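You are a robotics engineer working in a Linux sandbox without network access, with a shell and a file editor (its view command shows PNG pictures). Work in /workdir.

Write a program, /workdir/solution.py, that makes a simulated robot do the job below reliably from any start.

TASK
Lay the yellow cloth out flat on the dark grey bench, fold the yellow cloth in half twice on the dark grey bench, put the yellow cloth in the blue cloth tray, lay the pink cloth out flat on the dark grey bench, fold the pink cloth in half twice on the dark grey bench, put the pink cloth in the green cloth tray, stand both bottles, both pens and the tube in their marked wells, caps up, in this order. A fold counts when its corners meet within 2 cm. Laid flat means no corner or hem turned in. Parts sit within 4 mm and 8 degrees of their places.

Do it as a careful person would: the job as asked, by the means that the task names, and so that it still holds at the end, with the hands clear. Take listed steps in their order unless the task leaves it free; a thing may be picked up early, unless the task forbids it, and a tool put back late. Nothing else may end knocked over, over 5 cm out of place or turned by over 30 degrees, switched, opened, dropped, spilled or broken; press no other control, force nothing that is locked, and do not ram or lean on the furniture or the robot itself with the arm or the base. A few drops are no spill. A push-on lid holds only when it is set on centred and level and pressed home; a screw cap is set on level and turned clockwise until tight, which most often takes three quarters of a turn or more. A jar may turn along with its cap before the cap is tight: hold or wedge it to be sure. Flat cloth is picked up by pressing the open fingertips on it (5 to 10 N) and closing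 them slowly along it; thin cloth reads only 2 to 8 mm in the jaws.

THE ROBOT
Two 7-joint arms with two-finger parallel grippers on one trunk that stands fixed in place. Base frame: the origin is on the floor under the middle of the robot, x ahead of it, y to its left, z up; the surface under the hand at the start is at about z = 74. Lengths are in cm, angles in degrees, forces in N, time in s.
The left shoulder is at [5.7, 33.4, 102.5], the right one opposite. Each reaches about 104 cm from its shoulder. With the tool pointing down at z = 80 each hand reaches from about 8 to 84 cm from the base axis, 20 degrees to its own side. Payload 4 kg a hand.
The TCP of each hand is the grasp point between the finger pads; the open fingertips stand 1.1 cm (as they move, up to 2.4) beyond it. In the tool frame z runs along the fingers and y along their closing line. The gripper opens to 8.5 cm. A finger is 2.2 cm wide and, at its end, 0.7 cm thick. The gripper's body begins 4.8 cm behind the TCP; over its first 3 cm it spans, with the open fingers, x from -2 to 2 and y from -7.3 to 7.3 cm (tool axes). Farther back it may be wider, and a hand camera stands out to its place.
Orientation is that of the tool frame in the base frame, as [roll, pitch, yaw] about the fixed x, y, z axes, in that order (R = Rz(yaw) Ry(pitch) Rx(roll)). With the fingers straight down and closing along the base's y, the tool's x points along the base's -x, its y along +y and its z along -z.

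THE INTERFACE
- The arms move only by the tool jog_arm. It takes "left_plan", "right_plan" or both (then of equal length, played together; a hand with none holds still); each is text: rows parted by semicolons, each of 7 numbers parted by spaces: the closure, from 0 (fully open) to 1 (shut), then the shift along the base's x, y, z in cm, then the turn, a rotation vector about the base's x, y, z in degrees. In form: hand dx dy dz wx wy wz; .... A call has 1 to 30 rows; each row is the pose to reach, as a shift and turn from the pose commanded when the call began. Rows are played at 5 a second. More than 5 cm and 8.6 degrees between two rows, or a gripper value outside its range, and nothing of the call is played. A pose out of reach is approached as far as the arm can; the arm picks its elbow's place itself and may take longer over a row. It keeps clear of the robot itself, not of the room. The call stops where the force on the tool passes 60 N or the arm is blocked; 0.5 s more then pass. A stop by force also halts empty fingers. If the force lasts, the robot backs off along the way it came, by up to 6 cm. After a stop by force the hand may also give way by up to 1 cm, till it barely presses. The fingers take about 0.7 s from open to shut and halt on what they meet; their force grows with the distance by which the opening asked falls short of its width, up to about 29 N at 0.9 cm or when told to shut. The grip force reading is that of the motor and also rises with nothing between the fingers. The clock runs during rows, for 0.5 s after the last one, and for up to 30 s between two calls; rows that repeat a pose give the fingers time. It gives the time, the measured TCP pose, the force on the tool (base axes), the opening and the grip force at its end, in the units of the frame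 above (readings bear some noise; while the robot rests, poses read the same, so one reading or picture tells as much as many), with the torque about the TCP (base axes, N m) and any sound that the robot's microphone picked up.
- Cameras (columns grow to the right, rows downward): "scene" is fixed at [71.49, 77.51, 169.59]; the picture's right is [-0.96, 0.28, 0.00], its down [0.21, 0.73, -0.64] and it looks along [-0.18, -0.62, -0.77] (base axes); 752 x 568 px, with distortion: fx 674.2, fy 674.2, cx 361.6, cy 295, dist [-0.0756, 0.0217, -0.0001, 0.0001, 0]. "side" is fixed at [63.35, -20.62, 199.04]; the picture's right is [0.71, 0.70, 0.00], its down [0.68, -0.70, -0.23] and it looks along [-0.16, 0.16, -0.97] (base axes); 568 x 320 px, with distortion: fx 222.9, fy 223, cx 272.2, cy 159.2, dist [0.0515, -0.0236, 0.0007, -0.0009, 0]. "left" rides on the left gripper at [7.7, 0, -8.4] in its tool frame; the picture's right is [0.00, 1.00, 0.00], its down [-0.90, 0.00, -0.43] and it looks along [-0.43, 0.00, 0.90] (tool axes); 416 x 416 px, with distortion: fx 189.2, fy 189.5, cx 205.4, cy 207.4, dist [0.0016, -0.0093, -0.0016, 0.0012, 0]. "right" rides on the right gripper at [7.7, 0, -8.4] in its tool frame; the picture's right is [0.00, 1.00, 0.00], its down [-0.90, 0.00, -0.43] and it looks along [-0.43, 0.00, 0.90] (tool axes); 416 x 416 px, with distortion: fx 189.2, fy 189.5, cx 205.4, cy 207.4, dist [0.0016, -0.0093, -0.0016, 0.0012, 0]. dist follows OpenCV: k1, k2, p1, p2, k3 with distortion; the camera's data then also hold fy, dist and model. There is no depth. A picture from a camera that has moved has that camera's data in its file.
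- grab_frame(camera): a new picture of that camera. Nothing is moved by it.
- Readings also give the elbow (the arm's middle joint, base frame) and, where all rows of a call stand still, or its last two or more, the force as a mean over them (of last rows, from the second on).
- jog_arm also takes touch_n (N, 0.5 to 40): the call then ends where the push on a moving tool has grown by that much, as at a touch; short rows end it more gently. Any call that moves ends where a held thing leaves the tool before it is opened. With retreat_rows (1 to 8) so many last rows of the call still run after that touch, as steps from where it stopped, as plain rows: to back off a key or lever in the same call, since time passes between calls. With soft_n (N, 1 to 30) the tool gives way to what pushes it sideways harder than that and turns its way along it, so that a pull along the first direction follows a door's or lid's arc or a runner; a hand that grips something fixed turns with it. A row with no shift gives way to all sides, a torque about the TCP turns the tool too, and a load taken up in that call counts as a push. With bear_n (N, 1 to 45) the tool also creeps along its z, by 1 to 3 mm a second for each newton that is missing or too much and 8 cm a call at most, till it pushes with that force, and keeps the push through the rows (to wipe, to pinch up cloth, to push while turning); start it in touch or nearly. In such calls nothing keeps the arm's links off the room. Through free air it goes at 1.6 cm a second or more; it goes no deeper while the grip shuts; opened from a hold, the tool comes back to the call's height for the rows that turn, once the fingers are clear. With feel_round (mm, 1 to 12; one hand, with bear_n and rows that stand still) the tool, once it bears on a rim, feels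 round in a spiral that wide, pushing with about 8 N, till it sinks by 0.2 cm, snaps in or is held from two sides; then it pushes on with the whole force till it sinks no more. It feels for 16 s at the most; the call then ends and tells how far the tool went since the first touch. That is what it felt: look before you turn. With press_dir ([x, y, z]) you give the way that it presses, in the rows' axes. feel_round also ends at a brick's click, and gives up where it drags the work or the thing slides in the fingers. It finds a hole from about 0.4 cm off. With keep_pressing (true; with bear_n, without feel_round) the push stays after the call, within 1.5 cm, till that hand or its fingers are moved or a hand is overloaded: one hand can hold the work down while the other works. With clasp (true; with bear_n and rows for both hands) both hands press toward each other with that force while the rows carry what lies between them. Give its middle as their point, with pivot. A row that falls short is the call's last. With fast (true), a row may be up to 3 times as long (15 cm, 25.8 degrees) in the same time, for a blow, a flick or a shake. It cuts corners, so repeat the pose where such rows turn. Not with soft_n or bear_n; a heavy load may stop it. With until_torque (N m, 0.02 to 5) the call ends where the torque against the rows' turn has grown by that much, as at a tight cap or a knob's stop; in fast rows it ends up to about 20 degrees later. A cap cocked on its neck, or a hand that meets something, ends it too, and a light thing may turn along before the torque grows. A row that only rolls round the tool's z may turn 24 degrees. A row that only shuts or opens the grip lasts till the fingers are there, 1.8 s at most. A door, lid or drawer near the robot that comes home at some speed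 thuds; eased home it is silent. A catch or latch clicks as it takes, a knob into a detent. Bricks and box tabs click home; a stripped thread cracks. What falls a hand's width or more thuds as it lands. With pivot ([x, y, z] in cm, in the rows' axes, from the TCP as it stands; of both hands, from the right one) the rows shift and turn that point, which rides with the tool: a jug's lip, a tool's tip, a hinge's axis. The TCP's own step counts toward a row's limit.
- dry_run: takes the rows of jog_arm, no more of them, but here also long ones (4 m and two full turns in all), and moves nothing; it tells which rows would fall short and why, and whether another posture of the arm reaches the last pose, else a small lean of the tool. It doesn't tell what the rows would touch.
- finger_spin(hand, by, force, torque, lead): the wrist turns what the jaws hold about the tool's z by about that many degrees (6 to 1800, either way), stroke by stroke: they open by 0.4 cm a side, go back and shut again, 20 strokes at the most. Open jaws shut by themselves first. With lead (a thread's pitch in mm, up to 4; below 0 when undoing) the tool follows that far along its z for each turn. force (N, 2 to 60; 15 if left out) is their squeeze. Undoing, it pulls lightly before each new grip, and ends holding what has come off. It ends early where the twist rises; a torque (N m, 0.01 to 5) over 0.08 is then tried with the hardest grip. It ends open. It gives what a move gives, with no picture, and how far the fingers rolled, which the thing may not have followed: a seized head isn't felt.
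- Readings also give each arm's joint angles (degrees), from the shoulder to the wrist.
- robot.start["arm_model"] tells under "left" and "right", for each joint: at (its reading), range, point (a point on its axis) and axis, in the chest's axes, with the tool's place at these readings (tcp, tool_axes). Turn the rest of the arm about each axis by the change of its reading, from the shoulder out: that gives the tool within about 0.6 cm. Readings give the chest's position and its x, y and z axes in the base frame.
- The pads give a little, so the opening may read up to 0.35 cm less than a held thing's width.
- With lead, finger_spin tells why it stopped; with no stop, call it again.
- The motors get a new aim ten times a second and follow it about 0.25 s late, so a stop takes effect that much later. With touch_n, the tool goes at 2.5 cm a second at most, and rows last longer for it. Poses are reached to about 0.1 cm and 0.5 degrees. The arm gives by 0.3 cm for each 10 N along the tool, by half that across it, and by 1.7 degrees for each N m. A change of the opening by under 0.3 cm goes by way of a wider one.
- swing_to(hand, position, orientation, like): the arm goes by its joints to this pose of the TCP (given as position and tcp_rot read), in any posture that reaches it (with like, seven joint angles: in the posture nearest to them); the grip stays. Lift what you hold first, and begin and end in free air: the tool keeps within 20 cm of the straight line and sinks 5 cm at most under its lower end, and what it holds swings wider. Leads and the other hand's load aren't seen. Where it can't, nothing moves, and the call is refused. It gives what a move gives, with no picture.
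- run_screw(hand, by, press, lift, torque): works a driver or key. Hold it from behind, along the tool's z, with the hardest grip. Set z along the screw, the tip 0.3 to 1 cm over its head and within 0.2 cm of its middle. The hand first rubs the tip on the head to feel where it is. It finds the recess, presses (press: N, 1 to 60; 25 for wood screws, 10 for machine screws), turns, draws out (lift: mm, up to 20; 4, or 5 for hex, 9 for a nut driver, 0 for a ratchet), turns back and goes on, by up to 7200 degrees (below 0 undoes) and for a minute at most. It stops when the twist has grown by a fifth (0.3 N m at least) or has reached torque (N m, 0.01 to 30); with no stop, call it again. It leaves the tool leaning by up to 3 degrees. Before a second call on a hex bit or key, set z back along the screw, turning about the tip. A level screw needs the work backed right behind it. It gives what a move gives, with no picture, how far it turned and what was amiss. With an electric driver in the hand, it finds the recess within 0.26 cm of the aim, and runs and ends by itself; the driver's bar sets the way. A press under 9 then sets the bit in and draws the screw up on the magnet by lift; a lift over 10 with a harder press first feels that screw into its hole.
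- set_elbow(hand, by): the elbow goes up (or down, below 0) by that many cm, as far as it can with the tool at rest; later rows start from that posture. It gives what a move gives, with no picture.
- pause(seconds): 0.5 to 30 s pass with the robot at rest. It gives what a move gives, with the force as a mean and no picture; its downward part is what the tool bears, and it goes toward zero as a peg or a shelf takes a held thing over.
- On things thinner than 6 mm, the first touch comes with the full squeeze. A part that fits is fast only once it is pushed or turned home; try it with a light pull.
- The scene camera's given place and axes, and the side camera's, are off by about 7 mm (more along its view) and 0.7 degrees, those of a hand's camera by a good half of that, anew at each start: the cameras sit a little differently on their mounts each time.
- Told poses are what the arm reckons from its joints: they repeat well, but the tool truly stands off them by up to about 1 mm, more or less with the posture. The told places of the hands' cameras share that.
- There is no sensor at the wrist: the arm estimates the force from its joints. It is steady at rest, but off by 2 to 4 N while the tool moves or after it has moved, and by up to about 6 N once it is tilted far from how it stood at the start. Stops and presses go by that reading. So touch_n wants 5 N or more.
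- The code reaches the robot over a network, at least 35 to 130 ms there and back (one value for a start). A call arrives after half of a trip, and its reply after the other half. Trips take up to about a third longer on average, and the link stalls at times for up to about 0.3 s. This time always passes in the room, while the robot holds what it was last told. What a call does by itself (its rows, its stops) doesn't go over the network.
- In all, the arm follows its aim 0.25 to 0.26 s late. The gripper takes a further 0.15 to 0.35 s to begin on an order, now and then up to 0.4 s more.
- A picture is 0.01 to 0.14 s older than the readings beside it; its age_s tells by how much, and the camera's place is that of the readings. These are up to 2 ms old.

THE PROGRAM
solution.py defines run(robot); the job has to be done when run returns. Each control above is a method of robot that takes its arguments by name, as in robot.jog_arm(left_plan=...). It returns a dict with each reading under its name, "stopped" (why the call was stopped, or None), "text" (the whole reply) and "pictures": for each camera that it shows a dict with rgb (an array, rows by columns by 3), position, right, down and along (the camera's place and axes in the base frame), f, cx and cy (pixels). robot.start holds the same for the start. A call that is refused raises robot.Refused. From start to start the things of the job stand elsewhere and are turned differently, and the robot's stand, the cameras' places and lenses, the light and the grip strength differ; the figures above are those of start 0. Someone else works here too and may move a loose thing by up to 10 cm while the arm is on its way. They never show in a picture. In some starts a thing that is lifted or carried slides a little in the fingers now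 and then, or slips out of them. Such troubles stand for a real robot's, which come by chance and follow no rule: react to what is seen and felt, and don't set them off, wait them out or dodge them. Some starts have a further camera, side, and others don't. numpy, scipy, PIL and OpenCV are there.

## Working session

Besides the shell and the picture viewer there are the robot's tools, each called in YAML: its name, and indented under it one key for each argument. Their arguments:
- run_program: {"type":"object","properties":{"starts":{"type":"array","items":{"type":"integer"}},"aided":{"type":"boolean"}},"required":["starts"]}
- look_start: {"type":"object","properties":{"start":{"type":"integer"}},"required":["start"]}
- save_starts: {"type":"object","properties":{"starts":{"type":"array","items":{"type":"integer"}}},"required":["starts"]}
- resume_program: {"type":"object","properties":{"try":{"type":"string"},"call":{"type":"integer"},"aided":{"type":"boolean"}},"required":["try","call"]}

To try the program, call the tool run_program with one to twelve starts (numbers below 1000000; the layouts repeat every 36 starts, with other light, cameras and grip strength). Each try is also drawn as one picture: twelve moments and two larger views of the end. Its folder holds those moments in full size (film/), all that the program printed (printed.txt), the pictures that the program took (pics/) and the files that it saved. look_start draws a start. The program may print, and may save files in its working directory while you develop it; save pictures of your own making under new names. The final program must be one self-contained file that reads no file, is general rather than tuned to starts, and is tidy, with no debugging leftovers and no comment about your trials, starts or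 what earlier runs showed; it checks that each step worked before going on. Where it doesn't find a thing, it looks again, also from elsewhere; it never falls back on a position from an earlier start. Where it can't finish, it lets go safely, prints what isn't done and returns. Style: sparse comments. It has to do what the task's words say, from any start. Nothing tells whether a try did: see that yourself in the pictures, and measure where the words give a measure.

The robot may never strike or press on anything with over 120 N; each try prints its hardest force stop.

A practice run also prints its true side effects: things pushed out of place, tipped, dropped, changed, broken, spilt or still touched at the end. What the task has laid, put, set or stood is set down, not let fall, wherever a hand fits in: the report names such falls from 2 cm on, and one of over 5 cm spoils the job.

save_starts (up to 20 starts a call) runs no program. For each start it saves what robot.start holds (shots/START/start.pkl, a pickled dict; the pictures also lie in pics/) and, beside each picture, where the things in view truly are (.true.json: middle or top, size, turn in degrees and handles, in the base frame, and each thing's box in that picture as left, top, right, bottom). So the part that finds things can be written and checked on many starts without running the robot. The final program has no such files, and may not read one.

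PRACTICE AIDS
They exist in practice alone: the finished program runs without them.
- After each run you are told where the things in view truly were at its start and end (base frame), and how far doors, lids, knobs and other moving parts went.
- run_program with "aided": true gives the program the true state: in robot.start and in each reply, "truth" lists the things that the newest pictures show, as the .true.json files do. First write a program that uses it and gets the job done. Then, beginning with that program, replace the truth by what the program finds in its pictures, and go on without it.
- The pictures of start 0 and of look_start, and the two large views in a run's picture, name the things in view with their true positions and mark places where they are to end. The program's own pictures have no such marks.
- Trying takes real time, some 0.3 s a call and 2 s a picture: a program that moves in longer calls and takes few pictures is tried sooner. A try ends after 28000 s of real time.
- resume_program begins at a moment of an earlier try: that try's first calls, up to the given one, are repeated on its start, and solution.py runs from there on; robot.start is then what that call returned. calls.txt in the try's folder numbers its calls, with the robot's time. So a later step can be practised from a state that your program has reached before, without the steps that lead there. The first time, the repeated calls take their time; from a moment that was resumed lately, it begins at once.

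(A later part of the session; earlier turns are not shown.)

```bash
cd /workdir && wc -l src/* && cat src/10_core.py
```

```text
   316 src/10_core.py
   174 src/20_view.py
   148 src/30_shape.py
   648 src/40_cloth.py
   194 src/50_find.py
   285 src/60_kit.py
   209 src/80_job.py
  1974 total
"""Flattens and folds two cloths, lays them in their trays and stands the cleaning kit in its block."""
import itertools
import math
from collections import Counter, namedtuple
from contextlib import suppress
from functools import cached_property, partial

import cv2
import numpy as np
from scipy.optimize import least_squares, minimize
from scipy.spatial.transform import Rotation
import time, pickle  #D
T0, LIMIT = time.time(), 72  #D
class TimeUp(Exception): pass  #D
LOG = open("log.txt", "w", buffering=1)  #D
def log(*a): print(*[np.round(x, 2).tolist() if isinstance(x, (np.ndarray, float)) else x for x in a], file=LOG)  #D

BENCH = 74.0
HANDS = ("left", "right")
SIDE = {"left": 1, "right": -1}
OTHER = {"left": "right", "right": "left"}
SHOULDER = {"left": np.array([5.7, 33.4, 102.5]), "right": np.array([5.7, -33.4, 102.5])}
UPPER_ARM, FOREARM, WRIST = 42.08, 31.45, 30.95
NEAR, REACH = 25.5, 70.5
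JAW = 8.5
UP = np.array([0.0, 0.0, 1.0])


class Trouble(Exception):
    """A step that could not be done."""


def unit(v):
    v = np.asarray(v, float)
    return v / max(np.linalg.norm(v), 1e-9)


def norm(v):
    return float(np.linalg.norm(v))


def heading(angle):
    return np.array([math.cos(math.radians(angle)), math.sin(math.radians(angle))])


def bearing(v):
    return math.degrees(math.atan2(v[1], v[0]))


def across(v):
    return np.array([-v[1], v[0]])


def at(xy, z):
    return np.array([xy[0], xy[1], z], float)


def wrap(angle, near=0.0, period=360.0):
    return (angle - near + period / 2) % period - period / 2 + near


def closure(width):
    return float(np.clip(1 - width / JAW, 0, 1))


# ---------------------------------------------------------------- motion

class Pose(namedtuple("Pose", "p yaw lean grip")):
    """TCP place; yaw 0 has the camera toward the robot; lean is where the fingers point, in degrees from down."""

    @property
    def axes(self):
        tilt = Rotation.from_rotvec([self.lean[1], -self.lean[0], 0], degrees=True)
        return (tilt * Rotation.from_euler("z", self.yaw, degrees=True)).as_matrix() @ np.diag([-1.0, 1.0, -1.0])

    @property
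    def wrist(self):
        return self.p - WRIST * self.axes[:, 2]

    def spheres(self):
        """Rough shape of the fingers, the gap between them, the hand and the wrist: middles and radii."""
        half = JAW * (1 - self.grip) / 2
        finger = [(0.55, half + 0.4, 1.2, 0.75), (-0.55, half + 0.4, 1.2, 0.75), (0, half / 2.5, 1.2, 0.75),
                  (0, half + 0.7, -0.8, 1.2), (0, half + 1.3, -3.4, 1.6), (0, 2.8 + half * 0.55, -6.8, 2.2)]
        shape = np.array([(x, side * y, z, r) for x, y, z, r in finger for side in (1, -1)] + [
            (0, 0, -6.8, 2.2), (0, 0, -10.5, 4.2), (7.7, 0, -9.7, 2.8), (5, 0, -14, 2), (-4.5, 0, -15, 2.6), (0, 0, -17, 4.8),
            (0, 0, -23, 6.3), (0, 0, -30, 7)])
        return np.column_stack([self.p + shape[:, :3] @ self.axes.T, shape[:, 3]])

    def but(self, **changes):
        return self._replace(**{k: np.array(v, float) if k in ("p", "lean") else v for k, v in changes.items()})

    def shifted(self, by):
        return self.but(p=self.p + by)

    def close_to(self, other):
        return norm(self.p - other.p) < 1 and norm(self.axes - other.axes) < 0.15

    def toward(self, other, part):
        return Pose(*(a + part * (b - a) for a, b in zip(self, other)))


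def pose(p, yaw, lean=(0, 0), grip=0.0):
    return Pose(np.array(p, float), float(yaw), np.array(lean, float), grip)


def pose_from(hand, p, axes, grip):
    z = axes[:, 2]
    lean = unit(z[:2]) * math.degrees(math.acos(np.clip(-z[2], -1, 1)))
    upright = Rotation.from_rotvec([-lean[1], lean[0], 0], degrees=True).apply(axes[:, 0])
    return pose(p, wrap(bearing(-upright), 146 * SIDE[hand]), lean, grip)


def gap(first, second):
    """Least distance between two sets of spheres."""
    if not len(first) or not len(second):
        return math.inf
    return float((np.linalg.norm(first[:, None, :3] - second[:, :3], axis=-1) - first[:, 3:] - second[:, 3]).min())


def arm(hand, q):
    """Spheres along the arm, with the elbow as high as it goes."""
    line = q.wrist - SHOULDER[hand]
    along = unit(line)
    part = min((UPPER_ARM ** 2 - FOREARM ** 2 + line @ line) / (2 * norm(line)), UPPER_ARM)
    elbow = SHOULDER[hand] + part * along + math.sqrt(UPPER_ARM ** 2 - part ** 2) * unit(UP - along[2] * along)
    middles = np.concatenate([np.linspace(SHOULDER[hand], elbow, 11), np.linspace(elbow, q.wrist, 11)[1:]])
    return np.column_stack([middles, np.interp(range(21), [7, 10, 13], [4.5, 7, 4.5])])


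def clearances(poses):
    """The room between the two hands, and between the two arms."""
    return gap(*(poses[h].spheres() for h in HANDS)), gap(*(arm(h, poses[h]) for h in HANDS))


def in_reach(hand, q):
    return NEAR <= norm(q.wrist - SHOULDER[hand]) <= REACH


def reaching(hand, q):
    """The pose, leaned away from the shoulder or toward it as far as its place needs."""
    out = unit((q.p - SHOULDER[hand])[:2]) * (-1 if norm(q.wrist - SHOULDER[hand]) < NEAR else 1)
    for extra in range(0, 60, 2):
        leaned = q.but(lean=q.lean + extra * out)
        if in_reach(hand, leaned):
            break
    return leaned


def overlooking(hand, xy, height, yaw):
    """The hand above a place or, if that is too far, nearer the shoulder and pointing at it."""
    out = unit(xy - SHOULDER[hand][:2])
    for lean in range(0, 60, 2):
        q = pose(at(xy - height * math.tan(math.radians(lean)) * out, BENCH + height), yaw, lean * out)
        if norm(q.wrist - SHOULDER[hand]) <= REACH:
            break
    return q


def resting(hand):
    return pose([38, 36 * SIDE[hand], BENCH + 30], 150 * SIDE[hand])


class Rig:
    """The two arms and their cameras."""

    def __init__(self, robot):
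        self.robot = robot
        self.now = dict(robot.start)
        self.grip = {h: closure(self.width(h)) for h in HANDS}
        self.mount = {h: np.zeros(6) for h in HANDS}
        self.grey = dict.fromkeys(HANDS)
        self.truth = robot.start.get("truth")  #D
        self.calls = 0  #D

    def width(self, hand):
        return self.now[hand + "_gripper_width"]

    def force(self, hand):
        return np.array(self.now[hand + "_force"], float)

    def pose(self, hand):
        axes = Rotation.from_euler("xyz", self.now[hand + "_tcp_rot"], degrees=True).as_matrix()
        return pose_from(hand, self.now[hand + "_position"], axes, self.grip[hand])

    def call(self, control, **arguments):
        t0 = time.time()  #D
        if t0 - T0 > LIMIT * 60: raise TimeUp  #D
        self.calls += 1  #D
        reply = getattr(self.robot, control)(**arguments)
        self.now.update(reply)
        self.truth = reply.get("truth") or self.truth  #D
        if control != "dry_run": log("#%d" % self.calls, control[:4], "%.0fs t=%.1f" % (time.time() - t0, self.now["clock"]), *[" ".join([h[0], *("%.1f" % v for v in self.pose(h).p), "y%.0f" % self.pose(h).yaw, "l%.0f,%.0f" % tuple(self.pose(h).lean), "F%.0f,%.0f,%.0f" % tuple(self.force(h)), "w%.2f/%.0f" % (self.width(h), self.now[h + "_grip_force"])]) for h in HANDS if h + "_plan" in arguments or h == arguments.get("hand")], arguments.get("camera", ""), {k: v for k, v in arguments.items() if k not in ("left_plan", "right_plan", "camera")} or "", (reply.get("stopped") or "")[:200])  #D
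        return reply

    def look(self, hand):
        picture = self.call("grab_frame", camera=hand)["pictures"][hand]
        return View(picture, hand, self.mount[hand], self.grey[hand])

    def plan_text(self, hand, poses):
        start = self.pose(hand)
        turns = Rotation.from_matrix([q.axes @ start.axes.T for q in poses]).as_rotvec(degrees=True)
        return "; ".join(" ".join("%.3f" % v for v in (q.grip, *(q.p - start.p), *turn)) for q, turn in zip(poses, turns))

    def play(self, rows, **options):
        """Runs each hand's poses as rows; tells why they were stopped, if they were."""
        for first in range(0, max(map(len, rows.values())), 30):
            part = {h: poses[first:first + 30] for h, poses in rows.items()}
            plans = {h + "_plan": self.plan_text(h, poses) for h, poses in part.items()}
            self.grip.update({h: poses[-1].grip for h, poses in part.items()})
            reply = self.call("jog_arm", **plans, **options)
            if reply["stopped"]:
                return reply["stopped"]
            if "out of reach" in reply["text"]: log("SHORT", [l[:200] for l in reply["text"].split("\n") if "out of reach" in l], [(self.now[h + "_joint angles"], self.now[h + "_elbow"]) for h in part])  #D
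            if "out of reach" in reply["text"] and not all(self.pose(h).close_to(poses[-1]) for h, poses in part.items()):
                return "a pose is out of reach"
        return None

    def rows_for(self, ways, step, turn_step=7.8):
        ways = {h: w if isinstance(w, list) else [w] for h, w in ways.items()}
        rows = {h: [] for h in ways}
        last = {h: self.pose(h) for h in ways}
        for i in range(max(map(len, ways.values()))):
            goal = {h: w[min(i, len(w) - 1)] for h, w in ways.items()}
            count = 1
            for h, q in goal.items():
                turn = abs(q.yaw - last[h].yaw) + 0.3 * norm(q.lean - last[h].lean), norm(q.lean - last[h].lean)
                count = max(count, math.ceil(norm(q.p - last[h].p) / step), math.ceil(math.hypot(*turn) / turn_step))
            for h, q in goal.items():
                rows[h] += [last[h].toward(q, (j + 1) / count) for j in range(count)]
            last = goal
        return rows

    def can_follow(self, hand, way):
        rows = self.rows_for({hand: way}, 40, 40)[hand]
        try:
            reply = self.call("dry_run", **{hand + "_plan": self.plan_text(hand, rows)})
        except self.robot.Refused as refusal:
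            log("dry refused", str(refusal)[:150])  #D
            return False
        if any("fall short" in key for key in reply): log("dry", len(rows), reply["text"][:170])  #D
        return not any("fall short" in key for key in reply)

    def move(self, ways, step=4.5, hold=0, **options):
        """Takes each hand through its waypoints, the hands in step with each other."""
        return self.play({h: r + r[-1:] * hold for h, r in self.rows_for(ways, step).items()}, **options)

    def withdraw(self, ways, step=2.5):
        """A move away from what was held, taken up again where it ends because that has left the fingers."""
        rows = self.rows_for(ways, step)
        hand = next(iter(rows))
        for _ in range(3):
            if not self.play(rows):
                return
            done = int(np.argmin([norm(q.p - self.pose(hand).p) for q in rows[hand]]))
            rows = {h: poses[done:] for h, poses in rows.items()}

    def swing(self, hand, q):
        """Goes to a pose in free air by the joints, there with the elbow up and outward; the arm stays if it finds no way."""
        orientation = Rotation.from_matrix(q.axes).as_euler("xyz", degrees=True).tolist()
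        with suppress(self.robot.Refused):
            self.call("swing_to", hand=hand, position=q.p.tolist(), orientation=orientation, like=[-10, 22, -45, 85, 15, 80, 146 - SIDE[hand] * q.yaw])
        log("JOINTS", hand, self.now[hand + "_joint angles"], self.now[hand + "_elbow"])  #D

    def part_elbows(self):
        """Elbows creep inward as the arms work, till they are in each other's way."""
        for h in HANDS:
            _, shoulder, twist, *_ = self.now[h + "_joint angles"]
            if shoulder < 0 or not -85 < twist < -12:
                log("ELBOW", h, self.now[h + "_joint angles"], self.now[h + "_elbow"])  #D
                self.swing(h, self.pose(h))

    def settle(self, hand):
        """Takes the arm to its own side, with the wrist in the middle of its range."""
        here = self.pose(hand)
        if here.p[2] < BENCH + 25:
            self.move({hand: reaching(hand, here.but(p=at(here.p, BENCH + 28)))})
        self.swing(hand, pose([42, 26 * SIDE[hand], BENCH + 32], 90 * SIDE[hand]))

    def travel(self, goals):
        """Goes through free air, round the other hand if it is in the way."""
        for h in goals:
            if abs(self.now[h + "_joint angles"][6] + SIDE[h] * self.pose(h).yaw - 146) > 150:
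                self.settle(h)
        here = {h: self.pose(h) for h in HANDS}

        def route(spread, rise):
            ways = {}
            for h, goal in goals.items():
                top = max(here[h].p[2], goal.p[2], BENCH + rise) if rise else BENCH + 17
                wide = [q.but(p=at(q.p[:2] + spread * unit((q.p - other.p)[:2]), max(q.p[2], top)))
                        for q, other in ((here[h], here[OTHER[h]]), (goal, goals.get(OTHER[h], here[OTHER[h]])))]
                ways[h] = [reaching(h, q) for q in wide] + [goal] if spread else [goal]
            return ways

        def clearance(ways):
            rows = self.rows_for(ways, 4.5)
            count = len(next(iter(rows.values())))
            return min(min(clearances({h: rows[h][i] if h in rows else here[h] for h in HANDS})) for i in range(count))

        routes = [route(spread, rise) for spread, rise in ((0, 0), (4, 0), (9, 0), (4, 17), (9, 17), (15, 17), (15, 30))]
        ways = next((r for r in routes if clearance(r) > 0.5), None) or max(routes, key=clearance)
        for retry in ((7, 0), None, (12, 20), None):
            stopped = self.move(ways)
            if not stopped:
                return
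            for h in () if retry else HANDS:
                self.settle(h)
            here = {h: self.pose(h) for h in HANDS}
            ways = route(*retry or (5, 0))
        raise Trouble(f"an arm could not get to its place: {stopped}")

    def thing(self, name):  #D
        tr = self.truth.get("things", self.truth) if isinstance(self.truth, dict) else self.truth  #D
        return next((t for t in tr or [] if t["name"] == name and "centre" in t), None)  #D
```

```bash
cd /workdir && cat src/40_cloth.py
```

```text
# ---------------------------------------------------------------- cloth handling

# Openings of the jaws: for an exact ridge in flat cloth, for one in two layers, and for any grip.
NARROW, DOUBLED, PINCH = 4.5, 5.2, 6.0
YAWS = (-12, 258)
HIGH = BENCH + 13
SMOOTH = 0.13
FROM_HEM, FROM_SIDE = 3.9, 1.8
EAR, LEAST_EAR = 1.39, 0.85
BOTH_LAYERS = 0.28
PRESS = {"bear_n": 8, "press_dir": [0, 0, -1]}
# The fingertips' way (along, above the bench) as they lay down two hanging halves, whose hems must brush the bench first.
LANDING = [(-25, 15), (-25, 13.1), (-13.5, 10.6), (-8.5, 6), (-4.5, 1.4), (-3, 0.8), (0, 0.8)]
Spot = namedtuple("Spot", "xy closings flat span", defaults=[PINCH])
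Ear = namedtuple("Ear", "corner out size")


def tip_length(width):
    return float(np.interp(width, [0, 3.2, 5, 6, JAW], [2.57, 2.5, 2.25, 2.05, 1.2]))


def touching(xy, yaw, lean, width, level=BENCH):
    """The pose whose fingertips just touch the level at xy."""
    angle = math.radians(norm(lean))
    tip = tip_length(width)
    z = level + tip * math.cos(angle) + 1.1 * math.sin(angle)
    return pose(at(xy - tip * math.sin(angle) * unit(lean), z), yaw, lean, closure(width))


def by_tip(q, xy, height):
    """The pose, shifted so that the middle between its fingertips is at this height over xy."""
    return q.but(p=at(xy, BENCH + height) - tip_length(JAW * (1 - q.grip)) * q.axes[:, 2])


def slanted(xy, height, way, lean, width):
    """The right hand pointing against the way, with the edge of its lower fingertip at this height over xy."""
    q = pose(np.zeros(3), wrap(bearing(way) - 90, -180, 180), -lean * way, closure(width))
    side, angle = width / 2 + 0.7, math.radians(lean)
    return by_tip(q, xy - side * math.cos(angle) * way, height + side * math.sin(angle))


def yaw_range(hand):
    return sorted(SIDE[hand] * y for y in YAWS)


def yaws_for(hand, closing):
    low, high = yaw_range(hand)
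    return np.arange(low + (bearing(closing) - 90 - low) % 180, high, 180)


def turned(poses, angle, middle=None):
    """The hands turned as one about their middle, and moved to another."""
    own = np.mean([q.p for q in poses.values()], axis=0)
    spin = Rotation.from_euler("z", angle, degrees=True).as_matrix()
    return {h: q.but(p=(own if middle is None else middle) + spin @ ((q.p - own) * [1, 1, 0]), lean=spin[:2, :2] @ q.lean,
                     yaw=float(np.clip(q.yaw + angle, *yaw_range(h)))) for h, q in poses.items()}


def line_of(poses):
    return (poses["left"].p - poses["right"].p)[:2]


class Cloths:
    """Flattening and folding in the free part of the bench beside the trays."""

    def __init__(self, rig):
        self.rig = rig
        self.centre, self.near_edge, self.rims = None, None, None
        self.obstacles = np.zeros((0, 4))
        self.random = np.random.default_rng(0)
        self.led, self.best, self.stale = np.zeros(2), 0, 0
        self.doubted, self.folds, self.crease = np.zeros(2), 0, None

    def observe(self, colour, around=None, level=BENCH + 0.2):
        around = self.centre if around is None else around
        self.colour = colour  #D
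        patch = None
        for attempt, shift in enumerate([(0, 0), (0, 0), (20, 0), (0, 20), (0, -24), (22, -24)]):
            middle = patch.middle if patch else around + shift
            yaws = {h: 180 * SIDE[h] if attempt else self.rig.pose(h).yaw for h in HANDS}
            self.rig.travel({h: overlooking(h, middle + [0, 12.5 * SIDE[h]], 33, yaws[h]) for h in HANDS})
            views = [self.rig.look(h) for h in HANDS]
            snagged = [view.hand for view in views if self.hangs_on(view, colour)]
            if snagged:
                self.unsnag(snagged[0])
            patch = None if snagged else find_patch(views, colour, level)
            if patch: self.report(patch, colour)  #D
            if patch and (patch.whole or attempt >= 2):
                self.rig.part_elbows()
                return patch
        raise Trouble(f"the {colour} cloth was not found")

    def hangs_on(self, view, colour):
        """Whether the cloth shows at an open fingertip, and still does when the hand has turned away."""
        fingers = view.at_fingertips(colour)
        if not fingers.any():
            return False
        q = self.rig.pose(view.hand)
        self.rig.travel({view.hand: q.but(yaw=q.yaw + math.copysign(90, 146 * SIDE[view.hand] - q.yaw))})
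        log("HANGS?", view.hand)  #D
        return (fingers & self.rig.look(view.hand).at_fingertips(colour)).any()

    def report(self, patch, colour):  #D
        t = self.rig.thing(colour + " cloth")  #D
        c = np.array(t["own_corners"]) if t else np.zeros((4, 3))  #D
        log("SEEN", colour, "area %.0f" % patch.area, "notch", patch.partings[1], np.round(patch.sides, 1), "dent", patch.dent, "une", patch.unevenness, "whole" if patch.whole else "CUT", "FLAT" if patch.spans(CLOTH, CLOTH, 1.0, 0.7, 3.3) else "", "TRUE", t and t["lies_open"], t and t["top_z"], np.round(np.linalg.norm(c - np.roll(c, -1, 0), axis=1), 1), "at", c.tolist())  #D
        pickle.dump((self.rig.calls, colour, patch.rim, c), open("seen.pkl", "ab"))  #D

    def crowded(self, patch):
        """Whether something other than this cloth shows in the free space."""
        places = MAP_CORNER + CELL * np.moveaxis(np.indices(MAP_SHAPE), 0, -1)
        free = (np.abs(places - self.centre - [0, 1.5]) < [18, 17]).all(-1) & (cv2.dilate(patch.mask, np.ones((21, 21))) == 0)
        for colour in COLOURS.keys() - {patch.colour}:
            shade = blend(patch.views, [v.shade(colour) for v in patch.views], BENCH + 1)[0]
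            if (free & (shade > 0.3)).sum() * CELL ** 2 > 4:
                log("CROWDED", colour, places[free & (shade > 0.3)].mean(0), (free & (shade > 0.3)).sum() * CELL ** 2)  #D
                return True
        return False

    def find_ear(self, patch):
        """Looks at each corner from outside, where a tip that stands up shows too; gives the one that lacks most."""
        ears = []
        sides = np.argsort(patch.quad[:, 1]).reshape(2, 2)
        for pair in zip(*(sorted(side, key=lambda k: patch.quad[k, 0]) for side in sides[::-1])):
            goals = {}
            for h, k in zip(HANDS, pair):
                q = pose(np.zeros(3), 90 * SIDE[h], (0, -25 * SIDE[h]))
                eye = at(patch.quad[k] + 10 * unit(patch.quad[k] - patch.middle), BENCH + 23)
                goals[h] = reaching(h, q.but(p=eye - q.axes @ CAMERA))
            self.rig.travel(goals)
            for h, k in zip(HANDS, pair):
                hems = [unit(patch.quad[j % 4] - patch.quad[k]) for j in (k - 1, k + 1)]
                seen = find_patch([self.rig.look(h)], patch.colour, BENCH + 0.1)
                notches = [*filter(None, (p.notch(patch.quad[k], hems) for p in (seen, patch) if p)), (patch.quad[k], 0)]
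                corner, size = notches[0][0], max(size for _, size in notches)
                ears.append(Ear(corner, -unit(hems[0] + hems[1]), size))
                t = self.rig.thing(patch.colour + " cloth"); c = np.array(t["own_corners"]) if t else np.zeros((4, 3)); j = np.linalg.norm(c[:, :2] - corner, axis=1).argmin()  #D
                log("CORNER", j, corner, "size", size, "true in", float((corner - c[j, :2]) @ ears[-1].out), "side", float((corner - c[j, :2]) @ across(ears[-1].out)), "z", c[j, 2] - 74.1)  #D
        worst = max(ears, key=lambda ear: ear.size)
        return worst if worst.size > LEAST_EAR else None

    # ---- choosing grips

    def grip_options(self, hand, spot):
        """Ways to put the open fingertips on a spot, with what each costs."""
        options = []
        leans = range(-32, 33, 8) if spot.flat else range(-48, 49, 8)
        for rank, closing in enumerate(spot.closings):
            for yaw, lean in itertools.product(yaws_for(hand, closing), leans):
                q = touching(spot.xy, yaw, lean * across(closing), spot.span)
                if in_reach(hand, q) and in_reach(hand, q.shifted([0, 0, 5])) and gap(q.spheres(), self.obstacles) > 0.7:
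                    off = abs(yaw - 146 * SIDE[hand])
                    options.append((0.4 * rank + abs(lean) / 14 + (lean / 30) ** 2 + off / 110 + max(0, off - 100) / 20, q))
        return sorted(options, key=lambda option: option[0])[:24]

    def pair_plan(self, spots, goal):
        """The cheapest poses for both hands that stay clear of each other, also while their line turns to the goal."""
        turn = wrap(goal - bearing(spots["left"].xy - spots["right"].xy))
        if abs(turn) > 95:
            return math.inf, None

        def moments(plan):
            yield from (turned(plan, part * turn) for part in (0, 0.5, 1))
            yield from ({**plan, h: plan[h].shifted([0, 0, up])} for h in HANDS if not spots[h].flat for up in (5, 11))

        options = [[(cost + abs(q.yaw + turn - np.clip(q.yaw + turn, *yaw_range(h))) / 20, q)
                    for cost, q in self.grip_options(h, spots[h])] for h in HANDS]
        pairs = [(a + b, {"left": p, "right": q}) for (a, p), (b, q) in itertools.product(*options)]
        least, best = math.inf, None
        for cost, plan in sorted(pairs, key=lambda pair: pair[0]):
            if cost < least and min(clearances(plan)) > 0.7:
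                hands, arms = np.min([clearances(moment) for moment in moments(plan)], axis=0)
                cost += max(0, 2 - hands) + 0.5 * max(0, 6 - arms)
                if min(hands, arms) > 0.7 and cost < least:
                    least, best = cost, plan
        return least + abs(turn) / 90, best

    def best_pair(self, candidates):
        """Poses and spots for the cheapest of (cost, spot, spot) that the hands can do."""
        least, best = math.inf, (None, None)
        for cost, a, b in sorted(candidates, key=lambda c: c[0])[:16]:
            for spots in ({"left": a, "right": b}, {"left": b, "right": a}):
                if cost + 0.5 < least:
                    effort, plan = self.pair_plan(spots, 90)
                    if cost + effort / 2 < least:
                        least, best = cost + effort / 2, (plan, spots)
        return best

    @staticmethod
    def fold_spot(patch, xy):
        over = bearing(patch.over_creases(xy))
        return Spot(xy, [heading(over + a) for a in (0, 30, -30, 60, -60, 90)], False)

    @staticmethod
    def hem_spot(patch, xy, inward):
        """A spot for a flat pinch across a hem, if the cloth is smooth there and both fingers are on it."""
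        xy = xy + FROM_HEM * inward
        if patch.roughness(xy) < SMOOTH and patch.sample(patch.depth, [xy + 3.3 * inward, xy - 2.8 * inward]).min() > 0.3:
            return Spot(xy, [inward], True, NARROW)
        return None

    def corner_spot(self, patch, corner, side):
        along = corner.edges[side]
        inward = across(along) * np.sign(across(along) @ corner.edges[1 - side])
        return self.hem_spot(patch, corner.xy + FROM_SIDE * along, inward)

    def hem_grips(self, patch):
        """Pairs of spots at both ends of a whole hem."""
        for a, b in itertools.permutations(patch.corners, 2):
            along = unit(b.xy - a.xy)
            length = norm(b.xy - a.xy)
            if CLOTH - 2.3 < length < CLOTH + 1.5 and a.edges[0] @ along > 0.88 and b.edges[1] @ along < -0.88:
                spots = self.corner_spot(patch, a, 0), self.corner_spot(patch, b, 1)
                if all(spots):
                    yield abs(length - CLOTH) - 3 + 15 * sum(patch.roughness(s.xy) for s in spots), *spots

    def corner_grips(self, patch):
        """Pairs of a spot at a free corner and one far along its hem."""
        for corner, side in itertools.product(patch.corners, (0, 1)):
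            turn = np.sign(across(corner.edges[side]) @ corner.edges[1 - side])
            first = self.corner_spot(patch, corner, side)
            points = patch.walk(corner.index, 1 - 2 * side)
            apart = np.linalg.norm(points - corner.xy, axis=1)
            for distance in np.arange(min(25.5, apart.max() - 0.5), 13, -1.5) if first else ():
                xy = points[np.argmax(apart > distance)]
                inward = turn * across(unit(xy - corner.xy))
                cost = 0.25 * (26 - distance) + 15 * patch.roughness(first.xy) + self.random.uniform(0, 0.5)
                second = distance < corner.runs[side] - 1 and self.hem_spot(patch, xy, inward)
                if second:
                    yield cost + 15 * patch.roughness(second.xy), first, second
                elif patch.sample(patch.depth, xy + 3 * inward) > 1.2:
                    yield cost + 1.9 + 0.4 * max(0, distance - corner.runs[side]), first, self.fold_spot(patch, xy + 3 * inward)

    def heap_grips(self, patch):
        """Pairs of spots on the folds, far apart and to one side of the cloth."""
        ring = MAP_CORNER + CELL * outline(patch.depth > min(2.8, 0.7 * patch.depth.max()))
        spots = [self.fold_spot(patch, xy) for xy in ring[::10]]
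        for a, b in itertools.combinations(spots, 2):
            apart = norm(a.xy - b.xy)
            aside = abs((patch.middle - a.xy) @ across(unit(b.xy - a.xy)))
            if apart > 11.5:
                yield 0.25 * max(0, 20 - apart) - 0.25 * aside + self.random.uniform(0, 1), a, b

    def choose(self, patch):
        """Hems come first; the edge that was held last may be turned under; another line and chance help out of a rut."""
        def weighed(candidates):
            for cost, a, b in candidates:
                ahead = unit((a.xy + b.xy) / 2 - patch.middle) @ self.led
                again = abs(unit(a.xy - b.xy)[1]) * min(self.stale, 2)
                yield cost + max(ahead, 0) + again + self.random.uniform(0, 0.8 * self.stale), a, b

        plan, spots = self.best_pair(weighed([*self.hem_grips(patch), *self.corner_grips(patch)]))
        return (plan, spots) if plan else self.best_pair(weighed(self.heap_grips(patch)))

    def rim_beside(self, x):
        """How far the trays come toward the free space near x."""
        distance = np.abs(self.rims[:, 0] - x)
        return self.rims[distance < distance.min() + 9, 1].max()

    def runway(self, poses, first, goal_x):
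        """The clear stretch on which the hands can lean most as they lay a fold down: their ways, its direction, the lean."""
        tips = {h: (q.p + tip_length(0) * q.axes[:, 2])[:2] for h, q in poses.items()}
        offsets = {h: (tips[h] - tips[OTHER[h]]) / 2 for h in HANDS}
        if first:
            choices = [(np.array([x + 8 * sign, self.centre[1] + 1]), np.array([sign, 0.0])) for x in range(36, 60, 2) for sign in (1, -1)]
        else:
            choices = [(np.array([x, self.rim_beside(x) + 13]), np.array([0.0, -1.0])) for x in range(34, 64, 2)]
        best = math.inf, None
        for (end, way), lean in itertools.product(choices, (28, 21, 14, 7, 0)):
            cost = (28 - lean) / 7 + abs(end[0] - 7 * way[0] - goal_x) / 12
            swept = np.array([(*(end + d * way + part * offsets["left"]), BENCH + 1, 0.5) for d in range(-26, 3, 2)
< truncated lines 274-397 >
...)

    def draw(self, way):
        """Takes the open hands on to the hem and draws the cloth along by it, which pulls out the last pleat."""
        rig = self.rig
        steps = [(0, 2.5, closure(PINCH)), (1.2, 3.5, closure(1.5)), (2.4, 3.5, 1.0), (2.4, 1.3, 1.0)]
        rig.withdraw({h: [rig.pose(h).shifted(at(d * way, z)).but(grip=grip) for d, z, grip in steps] for h in HANDS}, step=1)
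        self.slide(HANDS, 7 * way)

    def slide(self, hands, shift):
        """Presses the shut fingertips on the cloth, moves it along the bench and leaves it."""
        rig = self.rig
        self.press(hands)
        rig.move({h: rig.pose(h).shifted(at(shift, 0)) for h in hands}, step=1, **PRESS)
        rig.withdraw({h: reaching(h, rig.pose(h).but(p=at(rig.pose(h).p, BENCH + 9), grip=0.85)) for h in hands}, step=4)

    def release(self, hands, way, lean):
        """Opens the upper fingers off a fold that has been laid down, and draws the lower ones out from under it."""
        rig = self.rig
        angle = math.radians(max(lean, 28))
        off, back = at(-way * math.cos(angle), math.sin(angle)), at(way * math.sin(angle), math.cos(angle))
        rig.play({h: [rig.pose(h).shifted(w * (0.35 * off + 0.1 * UP)).but(grip=closure(w)) for w in (1, 2, 3, 3)] for h in hands})
        clear = {h: rig.pose(h).shifted(4 * back) for h in hands}
        rig.withdraw({h: [reaching(h, q), reaching(h, q.but(p=q.p + 5 * UP, lean=q.lean + lean * way))] for h, q in clear.items()}, step=2)

    def trail(self, hand, patch, places, start, end):
        """Lifts the cloth by one hand, at the first of the places that suits, and lays it down from start to end."""
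        spots = [self.fold_spot(patch, xy) for xy in places]
        choices = [(cost + 0.4 * rank, q, spot) for rank, spot in enumerate(spots) for cost, q in self.grip_options(hand, spot)[:1]]
        if not choices:
            raise Trouble(f"the {patch.colour} cloth is out of reach")
        _, q, spot = min(choices, key=lambda choice: choice[0])
        self.rig.travel({OTHER[hand]: resting(OTHER[hand])})
        self.hover({hand: q})
        self.led, self.best, self.folds = np.zeros(2), 0, 0
        if self.take(patch, {hand: q}, {hand: spot}):
            q = self.rig.pose(hand)
            way = [q.but(p=at(q.p, BENCH + 14))]
            way += [q.but(p=at(xy, BENCH + z), lean=(0, 0)) for xy, z in ((q.p, 34), (start, 34), (end, 6.5))]
            self.carry({hand: way}, step=3.5)
        self.let_go([hand])

    def inner_places(self, patch):
        inner = MAP_CORNER + CELL * np.argwhere(patch.depth > 0.75 * patch.depth.max())
        return [inner.mean(0), *self.random.choice(inner, 5)]

    def hang(self, bulk, start, goal):
        """Peels the cloth off the bench and takes both hands to start, their line turned to the goal."""
        poses = {h: self.rig.pose(h) for h in HANDS}
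        turn = wrap(goal - bearing(line_of(poses)))
        middle = (poses["left"].p + poses["right"].p)[:2] / 2
        peeled = at(middle + 0.8 * bulk, BENCH + 14)
        stages = [turned(poses, 0, peeled)]
        for part in np.linspace(0, 1, 2 + int(abs(turn) / 25))[1:]:
            stages.append(turned(poses, part * turn, at(peeled + part * (start - peeled), peeled[2] + part ** 0.5 * (start[2] - peeled[2]))))
        return stages[-1] if self.carry({h: [stage[h] for stage in stages] for h in HANDS}, step=3.5) else None

    def lay(self, patch, spots, flip):
        """Hangs the cloth between both hands, draws it taut and lays it down along x; flipped, its other face comes up."""
        rig = self.rig
        line = line_of({h: rig.pose(h) for h in HANDS})
        bulk = float((patch.middle - rig.pose("left").p[:2]) @ across(unit(line)))
        way = np.array([1.0 if (bulk > 0) != flip else -1.0, 0.0])
        by_hem = all(spot.flat for spot in spots.values())
        whole_hem = by_hem and norm(line) > CLOTH - 6
        centre = self.centre - [4 * (by_hem and way[0] < 0), 0]
        # The lower edge meets the bench at a low angle, so that it trails and is not turned under.
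        path = [(-25, 29.5), (-25, 26), (-25, 26), (-17, 23.3), (-1, 6), (2, 6)] if by_hem else [(-21, 32), (5, 6.5), (11, 6.5)]
        path += [(7, 5)] * (flip and by_hem)
        poses = self.hang(bulk * across(unit(line)), at(centre + path[0][0] * way, BENCH + path[0][1]), 90)
        self.led = way * (6 if flip or not by_hem else 1 if whole_hem else 3)
        if not poses:
            return
        room = max((CLOTH - 2 if whole_hem else 34) - norm(line), 1)
        rig.move({h: rig.pose(h).shifted([0, SIDE[h] * room / 2, 0]) for h in HANDS}, step=0.5, touch_n=5)
        half = min(norm(line_of({h: rig.pose(h) for h in HANDS})) / 2 - 0.25, 15.5)
        log("LAY whole", whole_hem, "way", way[0], "span", norm(line), "taut", 2 * half + 0.5, "flip", flip)  #D
        ways = {h: [poses[h].but(p=at(centre + d * way + [0, SIDE[h] * half], BENCH + z)) for d, z in path] for h in HANDS}
        with_care = by_hem and not flip and all(abs(heading(poses[h].yaw)[1]) > 0.9 for h in HANDS)
        for h in HANDS if with_care else ():
            ways[h][-1] = ways[h][-1].but(lean=(0, 0 if half > 10.5 else poses[h].lean[1]))
            ways[h].append(ways[h][-1].shifted(at(-2.5 * way, -3.0)))
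        if self.carry(ways, step=4.3 if by_hem else 3.5) and with_care:
            self.spread(way, PINCH)
            self.draw(way)

    def spy(self, what):  #D
        self.rig.call("grab_frame", camera="scene")  #D
        t = self.rig.thing(self.colour + " cloth")  #D
        log("SPY", what, t and t["top_z"], t and t["own_corners"])  #D

    def unmoved(self, patch, views):
        """Whether the views show the cloth where it was; a doubt that a second overview has cleared is not raised again."""
        shade, seen = blend(views, [v.shade(patch.colour) for v in views], patch.level)
        near = seen & (cv2.dilate(patch.mask, np.ones((41, 41))) > 0)
        wrong = cv2.erode((near & ((shade > 0) != (patch.mask > 0))).astype(np.uint8), np.ones((7, 7)))
        log("UNMOVED", wrong.sum() * CELL ** 2)  #D
        if wrong.sum() * CELL ** 2 < 6 or norm(patch.middle - self.doubted) < 0.4:
            return True
        self.doubted = patch.middle
        return False

    def to_middle(self, patch, view, spot):
        """The shift along its closing line that takes the spot halfway between the hems; a pleat is at the end that led."""
        closing, steps = spot.closings[0], np.arange(-15.5, 15.5, 0.05)
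        strip = [[at(spot.xy + d * closing + aside * across(closing), patch.level - 0.1) for aside in (-0.4, 0, 0.4)] for d in steps]
        shade, seen = view.read(view.shade(patch.colour), np.array(strip))
        inside = steps[shade.mean(1) > 0]
        if not seen.all() or len(inside) < 2 or abs(np.ptp(inside) - CLOTH) > 1.5:
            return np.zeros(2)
        pleat = max(0, CLOTH - np.ptp(inside)) * unit(self.led) @ closing
        log("MIDDLE", view.hand, inside[0], inside[-1], "pleat", float(pleat))  #D
        return (inside[0] + inside[-1] + pleat) / 2 * closing

    # ---- steps

    def smooth(self, patch, flip=False):
        """Lays the cloth down anew by the best two spots; when that has long brought no gain, it is shaken up."""
        self.best, self.stale = max(self.best, patch.area), 0 if patch.area > self.best + 25 else self.stale + 1
        self.folds, stuck = 0, self.stale > 4
        if patch.area < 560:
            self.led = 6 * unit(self.led)
        plan, spots = self.choose(patch) if patch.area > 600 or not stuck else (None, None)
        log("ROUND", "stale", self.stale, plan and [(np.round(spots[h].xy, 1).tolist(), spots[h].flat) for h in HANDS])  #D
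        if not plan:
            return self.fetch(patch)
        self.hover(plan)
        if self.take(patch, plan, spots):
            self.lay(patch, spots, flip or stuck)
        if flip or stuck:
            self.best = 0
        if any(self.rig.grip[h] > 0.9 for h in HANDS):
            self.let_go(HANDS)

    def fetch(self, patch):
        """Draws the cloth through the middle of the free space by one end, which also undoes its folds."""
        hand = "left" if patch.middle[1] > max(0, self.centre[1] - 8) else "right"
        ring = MAP_CORNER + CELL * outline(patch.depth > min(2.5, 0.7 * patch.depth.max()))
        ends = [ring[np.argmax(ring @ heading(angle))] for angle in self.random.permutation([45, 135, 225, 315])]
        self.trail(hand, patch, ends + self.inner_places(patch), self.centre + [16, -6 * SIDE[hand]], self.centre + [-8, 6 * SIDE[hand]])

    def turn_out(self, ear):
        """Clamps a tip that curls up, bends it the other way and lays it down; False if no tip stood up to be clamped."""
        rig, out = self.rig, ear.out
        hinge = ear.corner - max(EAR, ear.size - 0.3) * out
        first = "left" if ear.corner[1] > self.centre[1] else "right"

        def tip(yaw, s, height, lean=0, width=0.0):
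            return by_tip(pose(np.zeros(3), yaw, -lean * out, closure(width)), hinge + (s + width / 2) * out, height)

        choices = [(hand, yaw, bent, back) for back in (50, 35, 20) for bent in ((-11, 8, 55), (-13, 6.5, 35))
                   for hand in (first, OTHER[first]) for yaw in sorted(yaws_for(hand, out), key=lambda yaw: abs(abs(yaw) - 146))]
        for hand, yaw, bent, back in choices:
            way = [tip(yaw, *step) for step in [(-1.5, 3.5), (-8, 8, 25), bent, bent, (-6, 7, 0.8 * back), (-1, 3.5, 0.9 * back), (0.6, 1.2, back)]]
            if all(in_reach(hand, q) and gap(q.spheres(), self.obstacles) > 0.3 for q in way) and rig.can_follow(hand, way):
                break
        else:
            return False
        log("EAR", ear.corner, ear.size, hand, yaw, bent, back)  #D
        rig.travel({OTHER[hand]: resting(OTHER[hand]).shifted([0, 8 * SIDE[OTHER[hand]], 0])})
        self.hover({hand: tip(yaw, -3, 6, width=3.5)})
        rig.move({hand: [tip(yaw, -3, height, width=3.5) for height in (3, 0.35, 0.35)]}, step=3)
        rig.move({hand: tip(yaw, 0.1, 0.35, width=3.5)}, step=0.7, hold=1)
        rig.play({hand: [tip(yaw, 0.1, 0.35, width=width) for width in (2.8, 2.1, 1.4, 0.8, 0.4)]})
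        self.shut([hand], 1)
        caught = self.holds(hand)
        log("CAUGHT", caught, rig.width(hand))  #D
        if caught:
            rig.move({hand: way}, step=2)
        here = rig.pose(hand).but(grip=closure(1.5))
        rig.play({hand: [here.shifted([0, 0, 0.6])] * 3})
        rig.withdraw({hand: [here.shifted(at(1.5 * out, 2.1)), here.shifted(at(1.5 * out, 8))]}, step=2)
        return caught

    def fold(self, patch, first, goal_x):
        """Lifts the cloth along a middle line and lays the two hanging halves down together."""
        rig = self.rig
        lines = [(patch.middles[k], patch.middles[k + 2]) for k in (0, 1)]
        a, b = min(lines, key=lambda line: abs(unit(line[1] - line[0])[0]) if first else norm(line[1] - line[0]))
        along = unit(b - a)
        if first:
            places, span, goal = (a + FROM_SIDE * along, b - FROM_SIDE * along), NARROW, 90
        else:
            inward = along * np.sign(along @ self.crease)
            places, span, goal = [(a + b) / 2 + d * inward for d in (-4.4, 5.2)], DOUBLED, 180
        ends = [Spot(xy, [across(along)], True, span) for xy in places]
        choices = [(*self.pair_plan(spots, goal), spots) for spots in (dict(zip(HANDS, ends)), dict(zip(HANDS, ends[::-1])))]
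        _, plan, spots = min(choices, key=lambda choice: choice[0])
        log("FOLD", first, "variant", 1, plan and [(np.round(q.p, 1).tolist(), round(q.yaw), np.round(q.lean).tolist()) for q in plan.values()])  #D
        if not plan:
            return self.fetch(patch)
        self.hover(plan)
        views = {h: rig.look(h) for h in HANDS}
        if not self.unmoved(patch, list(views.values())):
            return
        shifts = {h: self.to_middle(patch, views[h], spots[h]) for h in HANDS}
        shifts = shifts if first else dict.fromkeys(HANDS, sum(shifts.values()) / 2)
        gripped = self.take(patch, {h: q.shifted(at(shifts[h], 0)) for h, q in plan.items()}, spots, doubled=not first)
        self.led = np.zeros(2)
        if not gripped or not (first or min(map(rig.width, HANDS)) > BOTH_LAYERS):
            log("UNDO", rig.width("left"), rig.width("right"))  #D
            self.spread(np.zeros(2), span)
            return self.rise(HANDS)
        self.folds = 1 if first else 2
        poses = self.hang(np.zeros(2), at((a + b) / 2, BENCH + 17), goal)
        if poses:
            ways, way, lean = self.runway(poses, first, goal_x)
            self.crease = way
            steady = self.carry({h: ways[h][:1] for h in HANDS}, step=2.5, hold=3)
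            self.spy("hanging")  #D
            if steady and self.carry(ways, step=2.5):
                return self.release(HANDS, way, lean)
        self.let_go(HANDS)

    def put_in(self, patch, tray):
        """Clamps the last fold with one finger under it and draws the cloth over the rim; False if it must be laid out anew."""
        rig, hand = self.rig, "right"
        k = int(np.argmin(patch.middles[:, 1]))
        nose, out = patch.middles[k], unit(patch.middles[k] - patch.middles[k - 2])
        way = min((unit(edge) for edge in tray - np.roll(tray, 1, 0)), key=lambda edge: edge[1])
        lacking = max(self.rim_beside(nose[0]) + 11.3, tray[:, 1].max() + 3) - nose[1]
        log("NOSE", nose, out, "lacking", float(lacking))  #D
        if lacking > 11:
            return False
        rig.travel({"left": resting("left")})
        if lacking > 0:
            q = reaching(hand, by_tip(pose(np.zeros(3), -180, grip=1.0), patch.middles[k - 2] + 3 * out, 1.6))
            self.hover({hand: q})
            rig.move({hand: q})
            self.slide([hand], np.array([0, lacking + 1.5]))
            return True

        def at_nose(s, height, width):
            return reaching(hand, slanted(nose + s * out, height, out, 54, width))

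        self.hover({hand: at_nose(1.2, 0.15, 3.2)})
        if not self.unmoved(patch, [rig.look(hand)]):
            return True
        rig.move({hand: at_nose(1.2, 0.15, 3.2)}, step=2.5, hold=1)
        rig.move({hand: at_nose(-0.7, 0.15, 3.2)}, step=0.5, hold=1)
        rig.play({hand: [at_nose(*step) for step in ((-0.7, 0.2, 2.4), (-0.8, 0.3, 1.7), (-1.0, 0.3, 1.2), (-1.2, 0.3, 0.8), (-1.3, 0.3, 0.6))]})
        if rig.width(hand) > 0.95:
            self.release([hand], out, 54)
            return False
        self.shut([hand], 1)
        path = [(-13, 4.2, 54), (-7, 4.2, 54), (0, 3.0, 45), (4.5, 1.3, 40), (6.2, 1.3, 40)]
        ways = [at_nose(1, 3.0, 0.6)] + [slanted(tray.mean(0) + d * way, height, way, lean, 0.6) for d, height, lean in path]
        if self.holds(hand) and self.carry({hand: [q.but(grip=1.0) for q in ways]}, step=1.5):
            self.release([hand], way, 40)
        else:
            self.let_go([hand])
        return True
```

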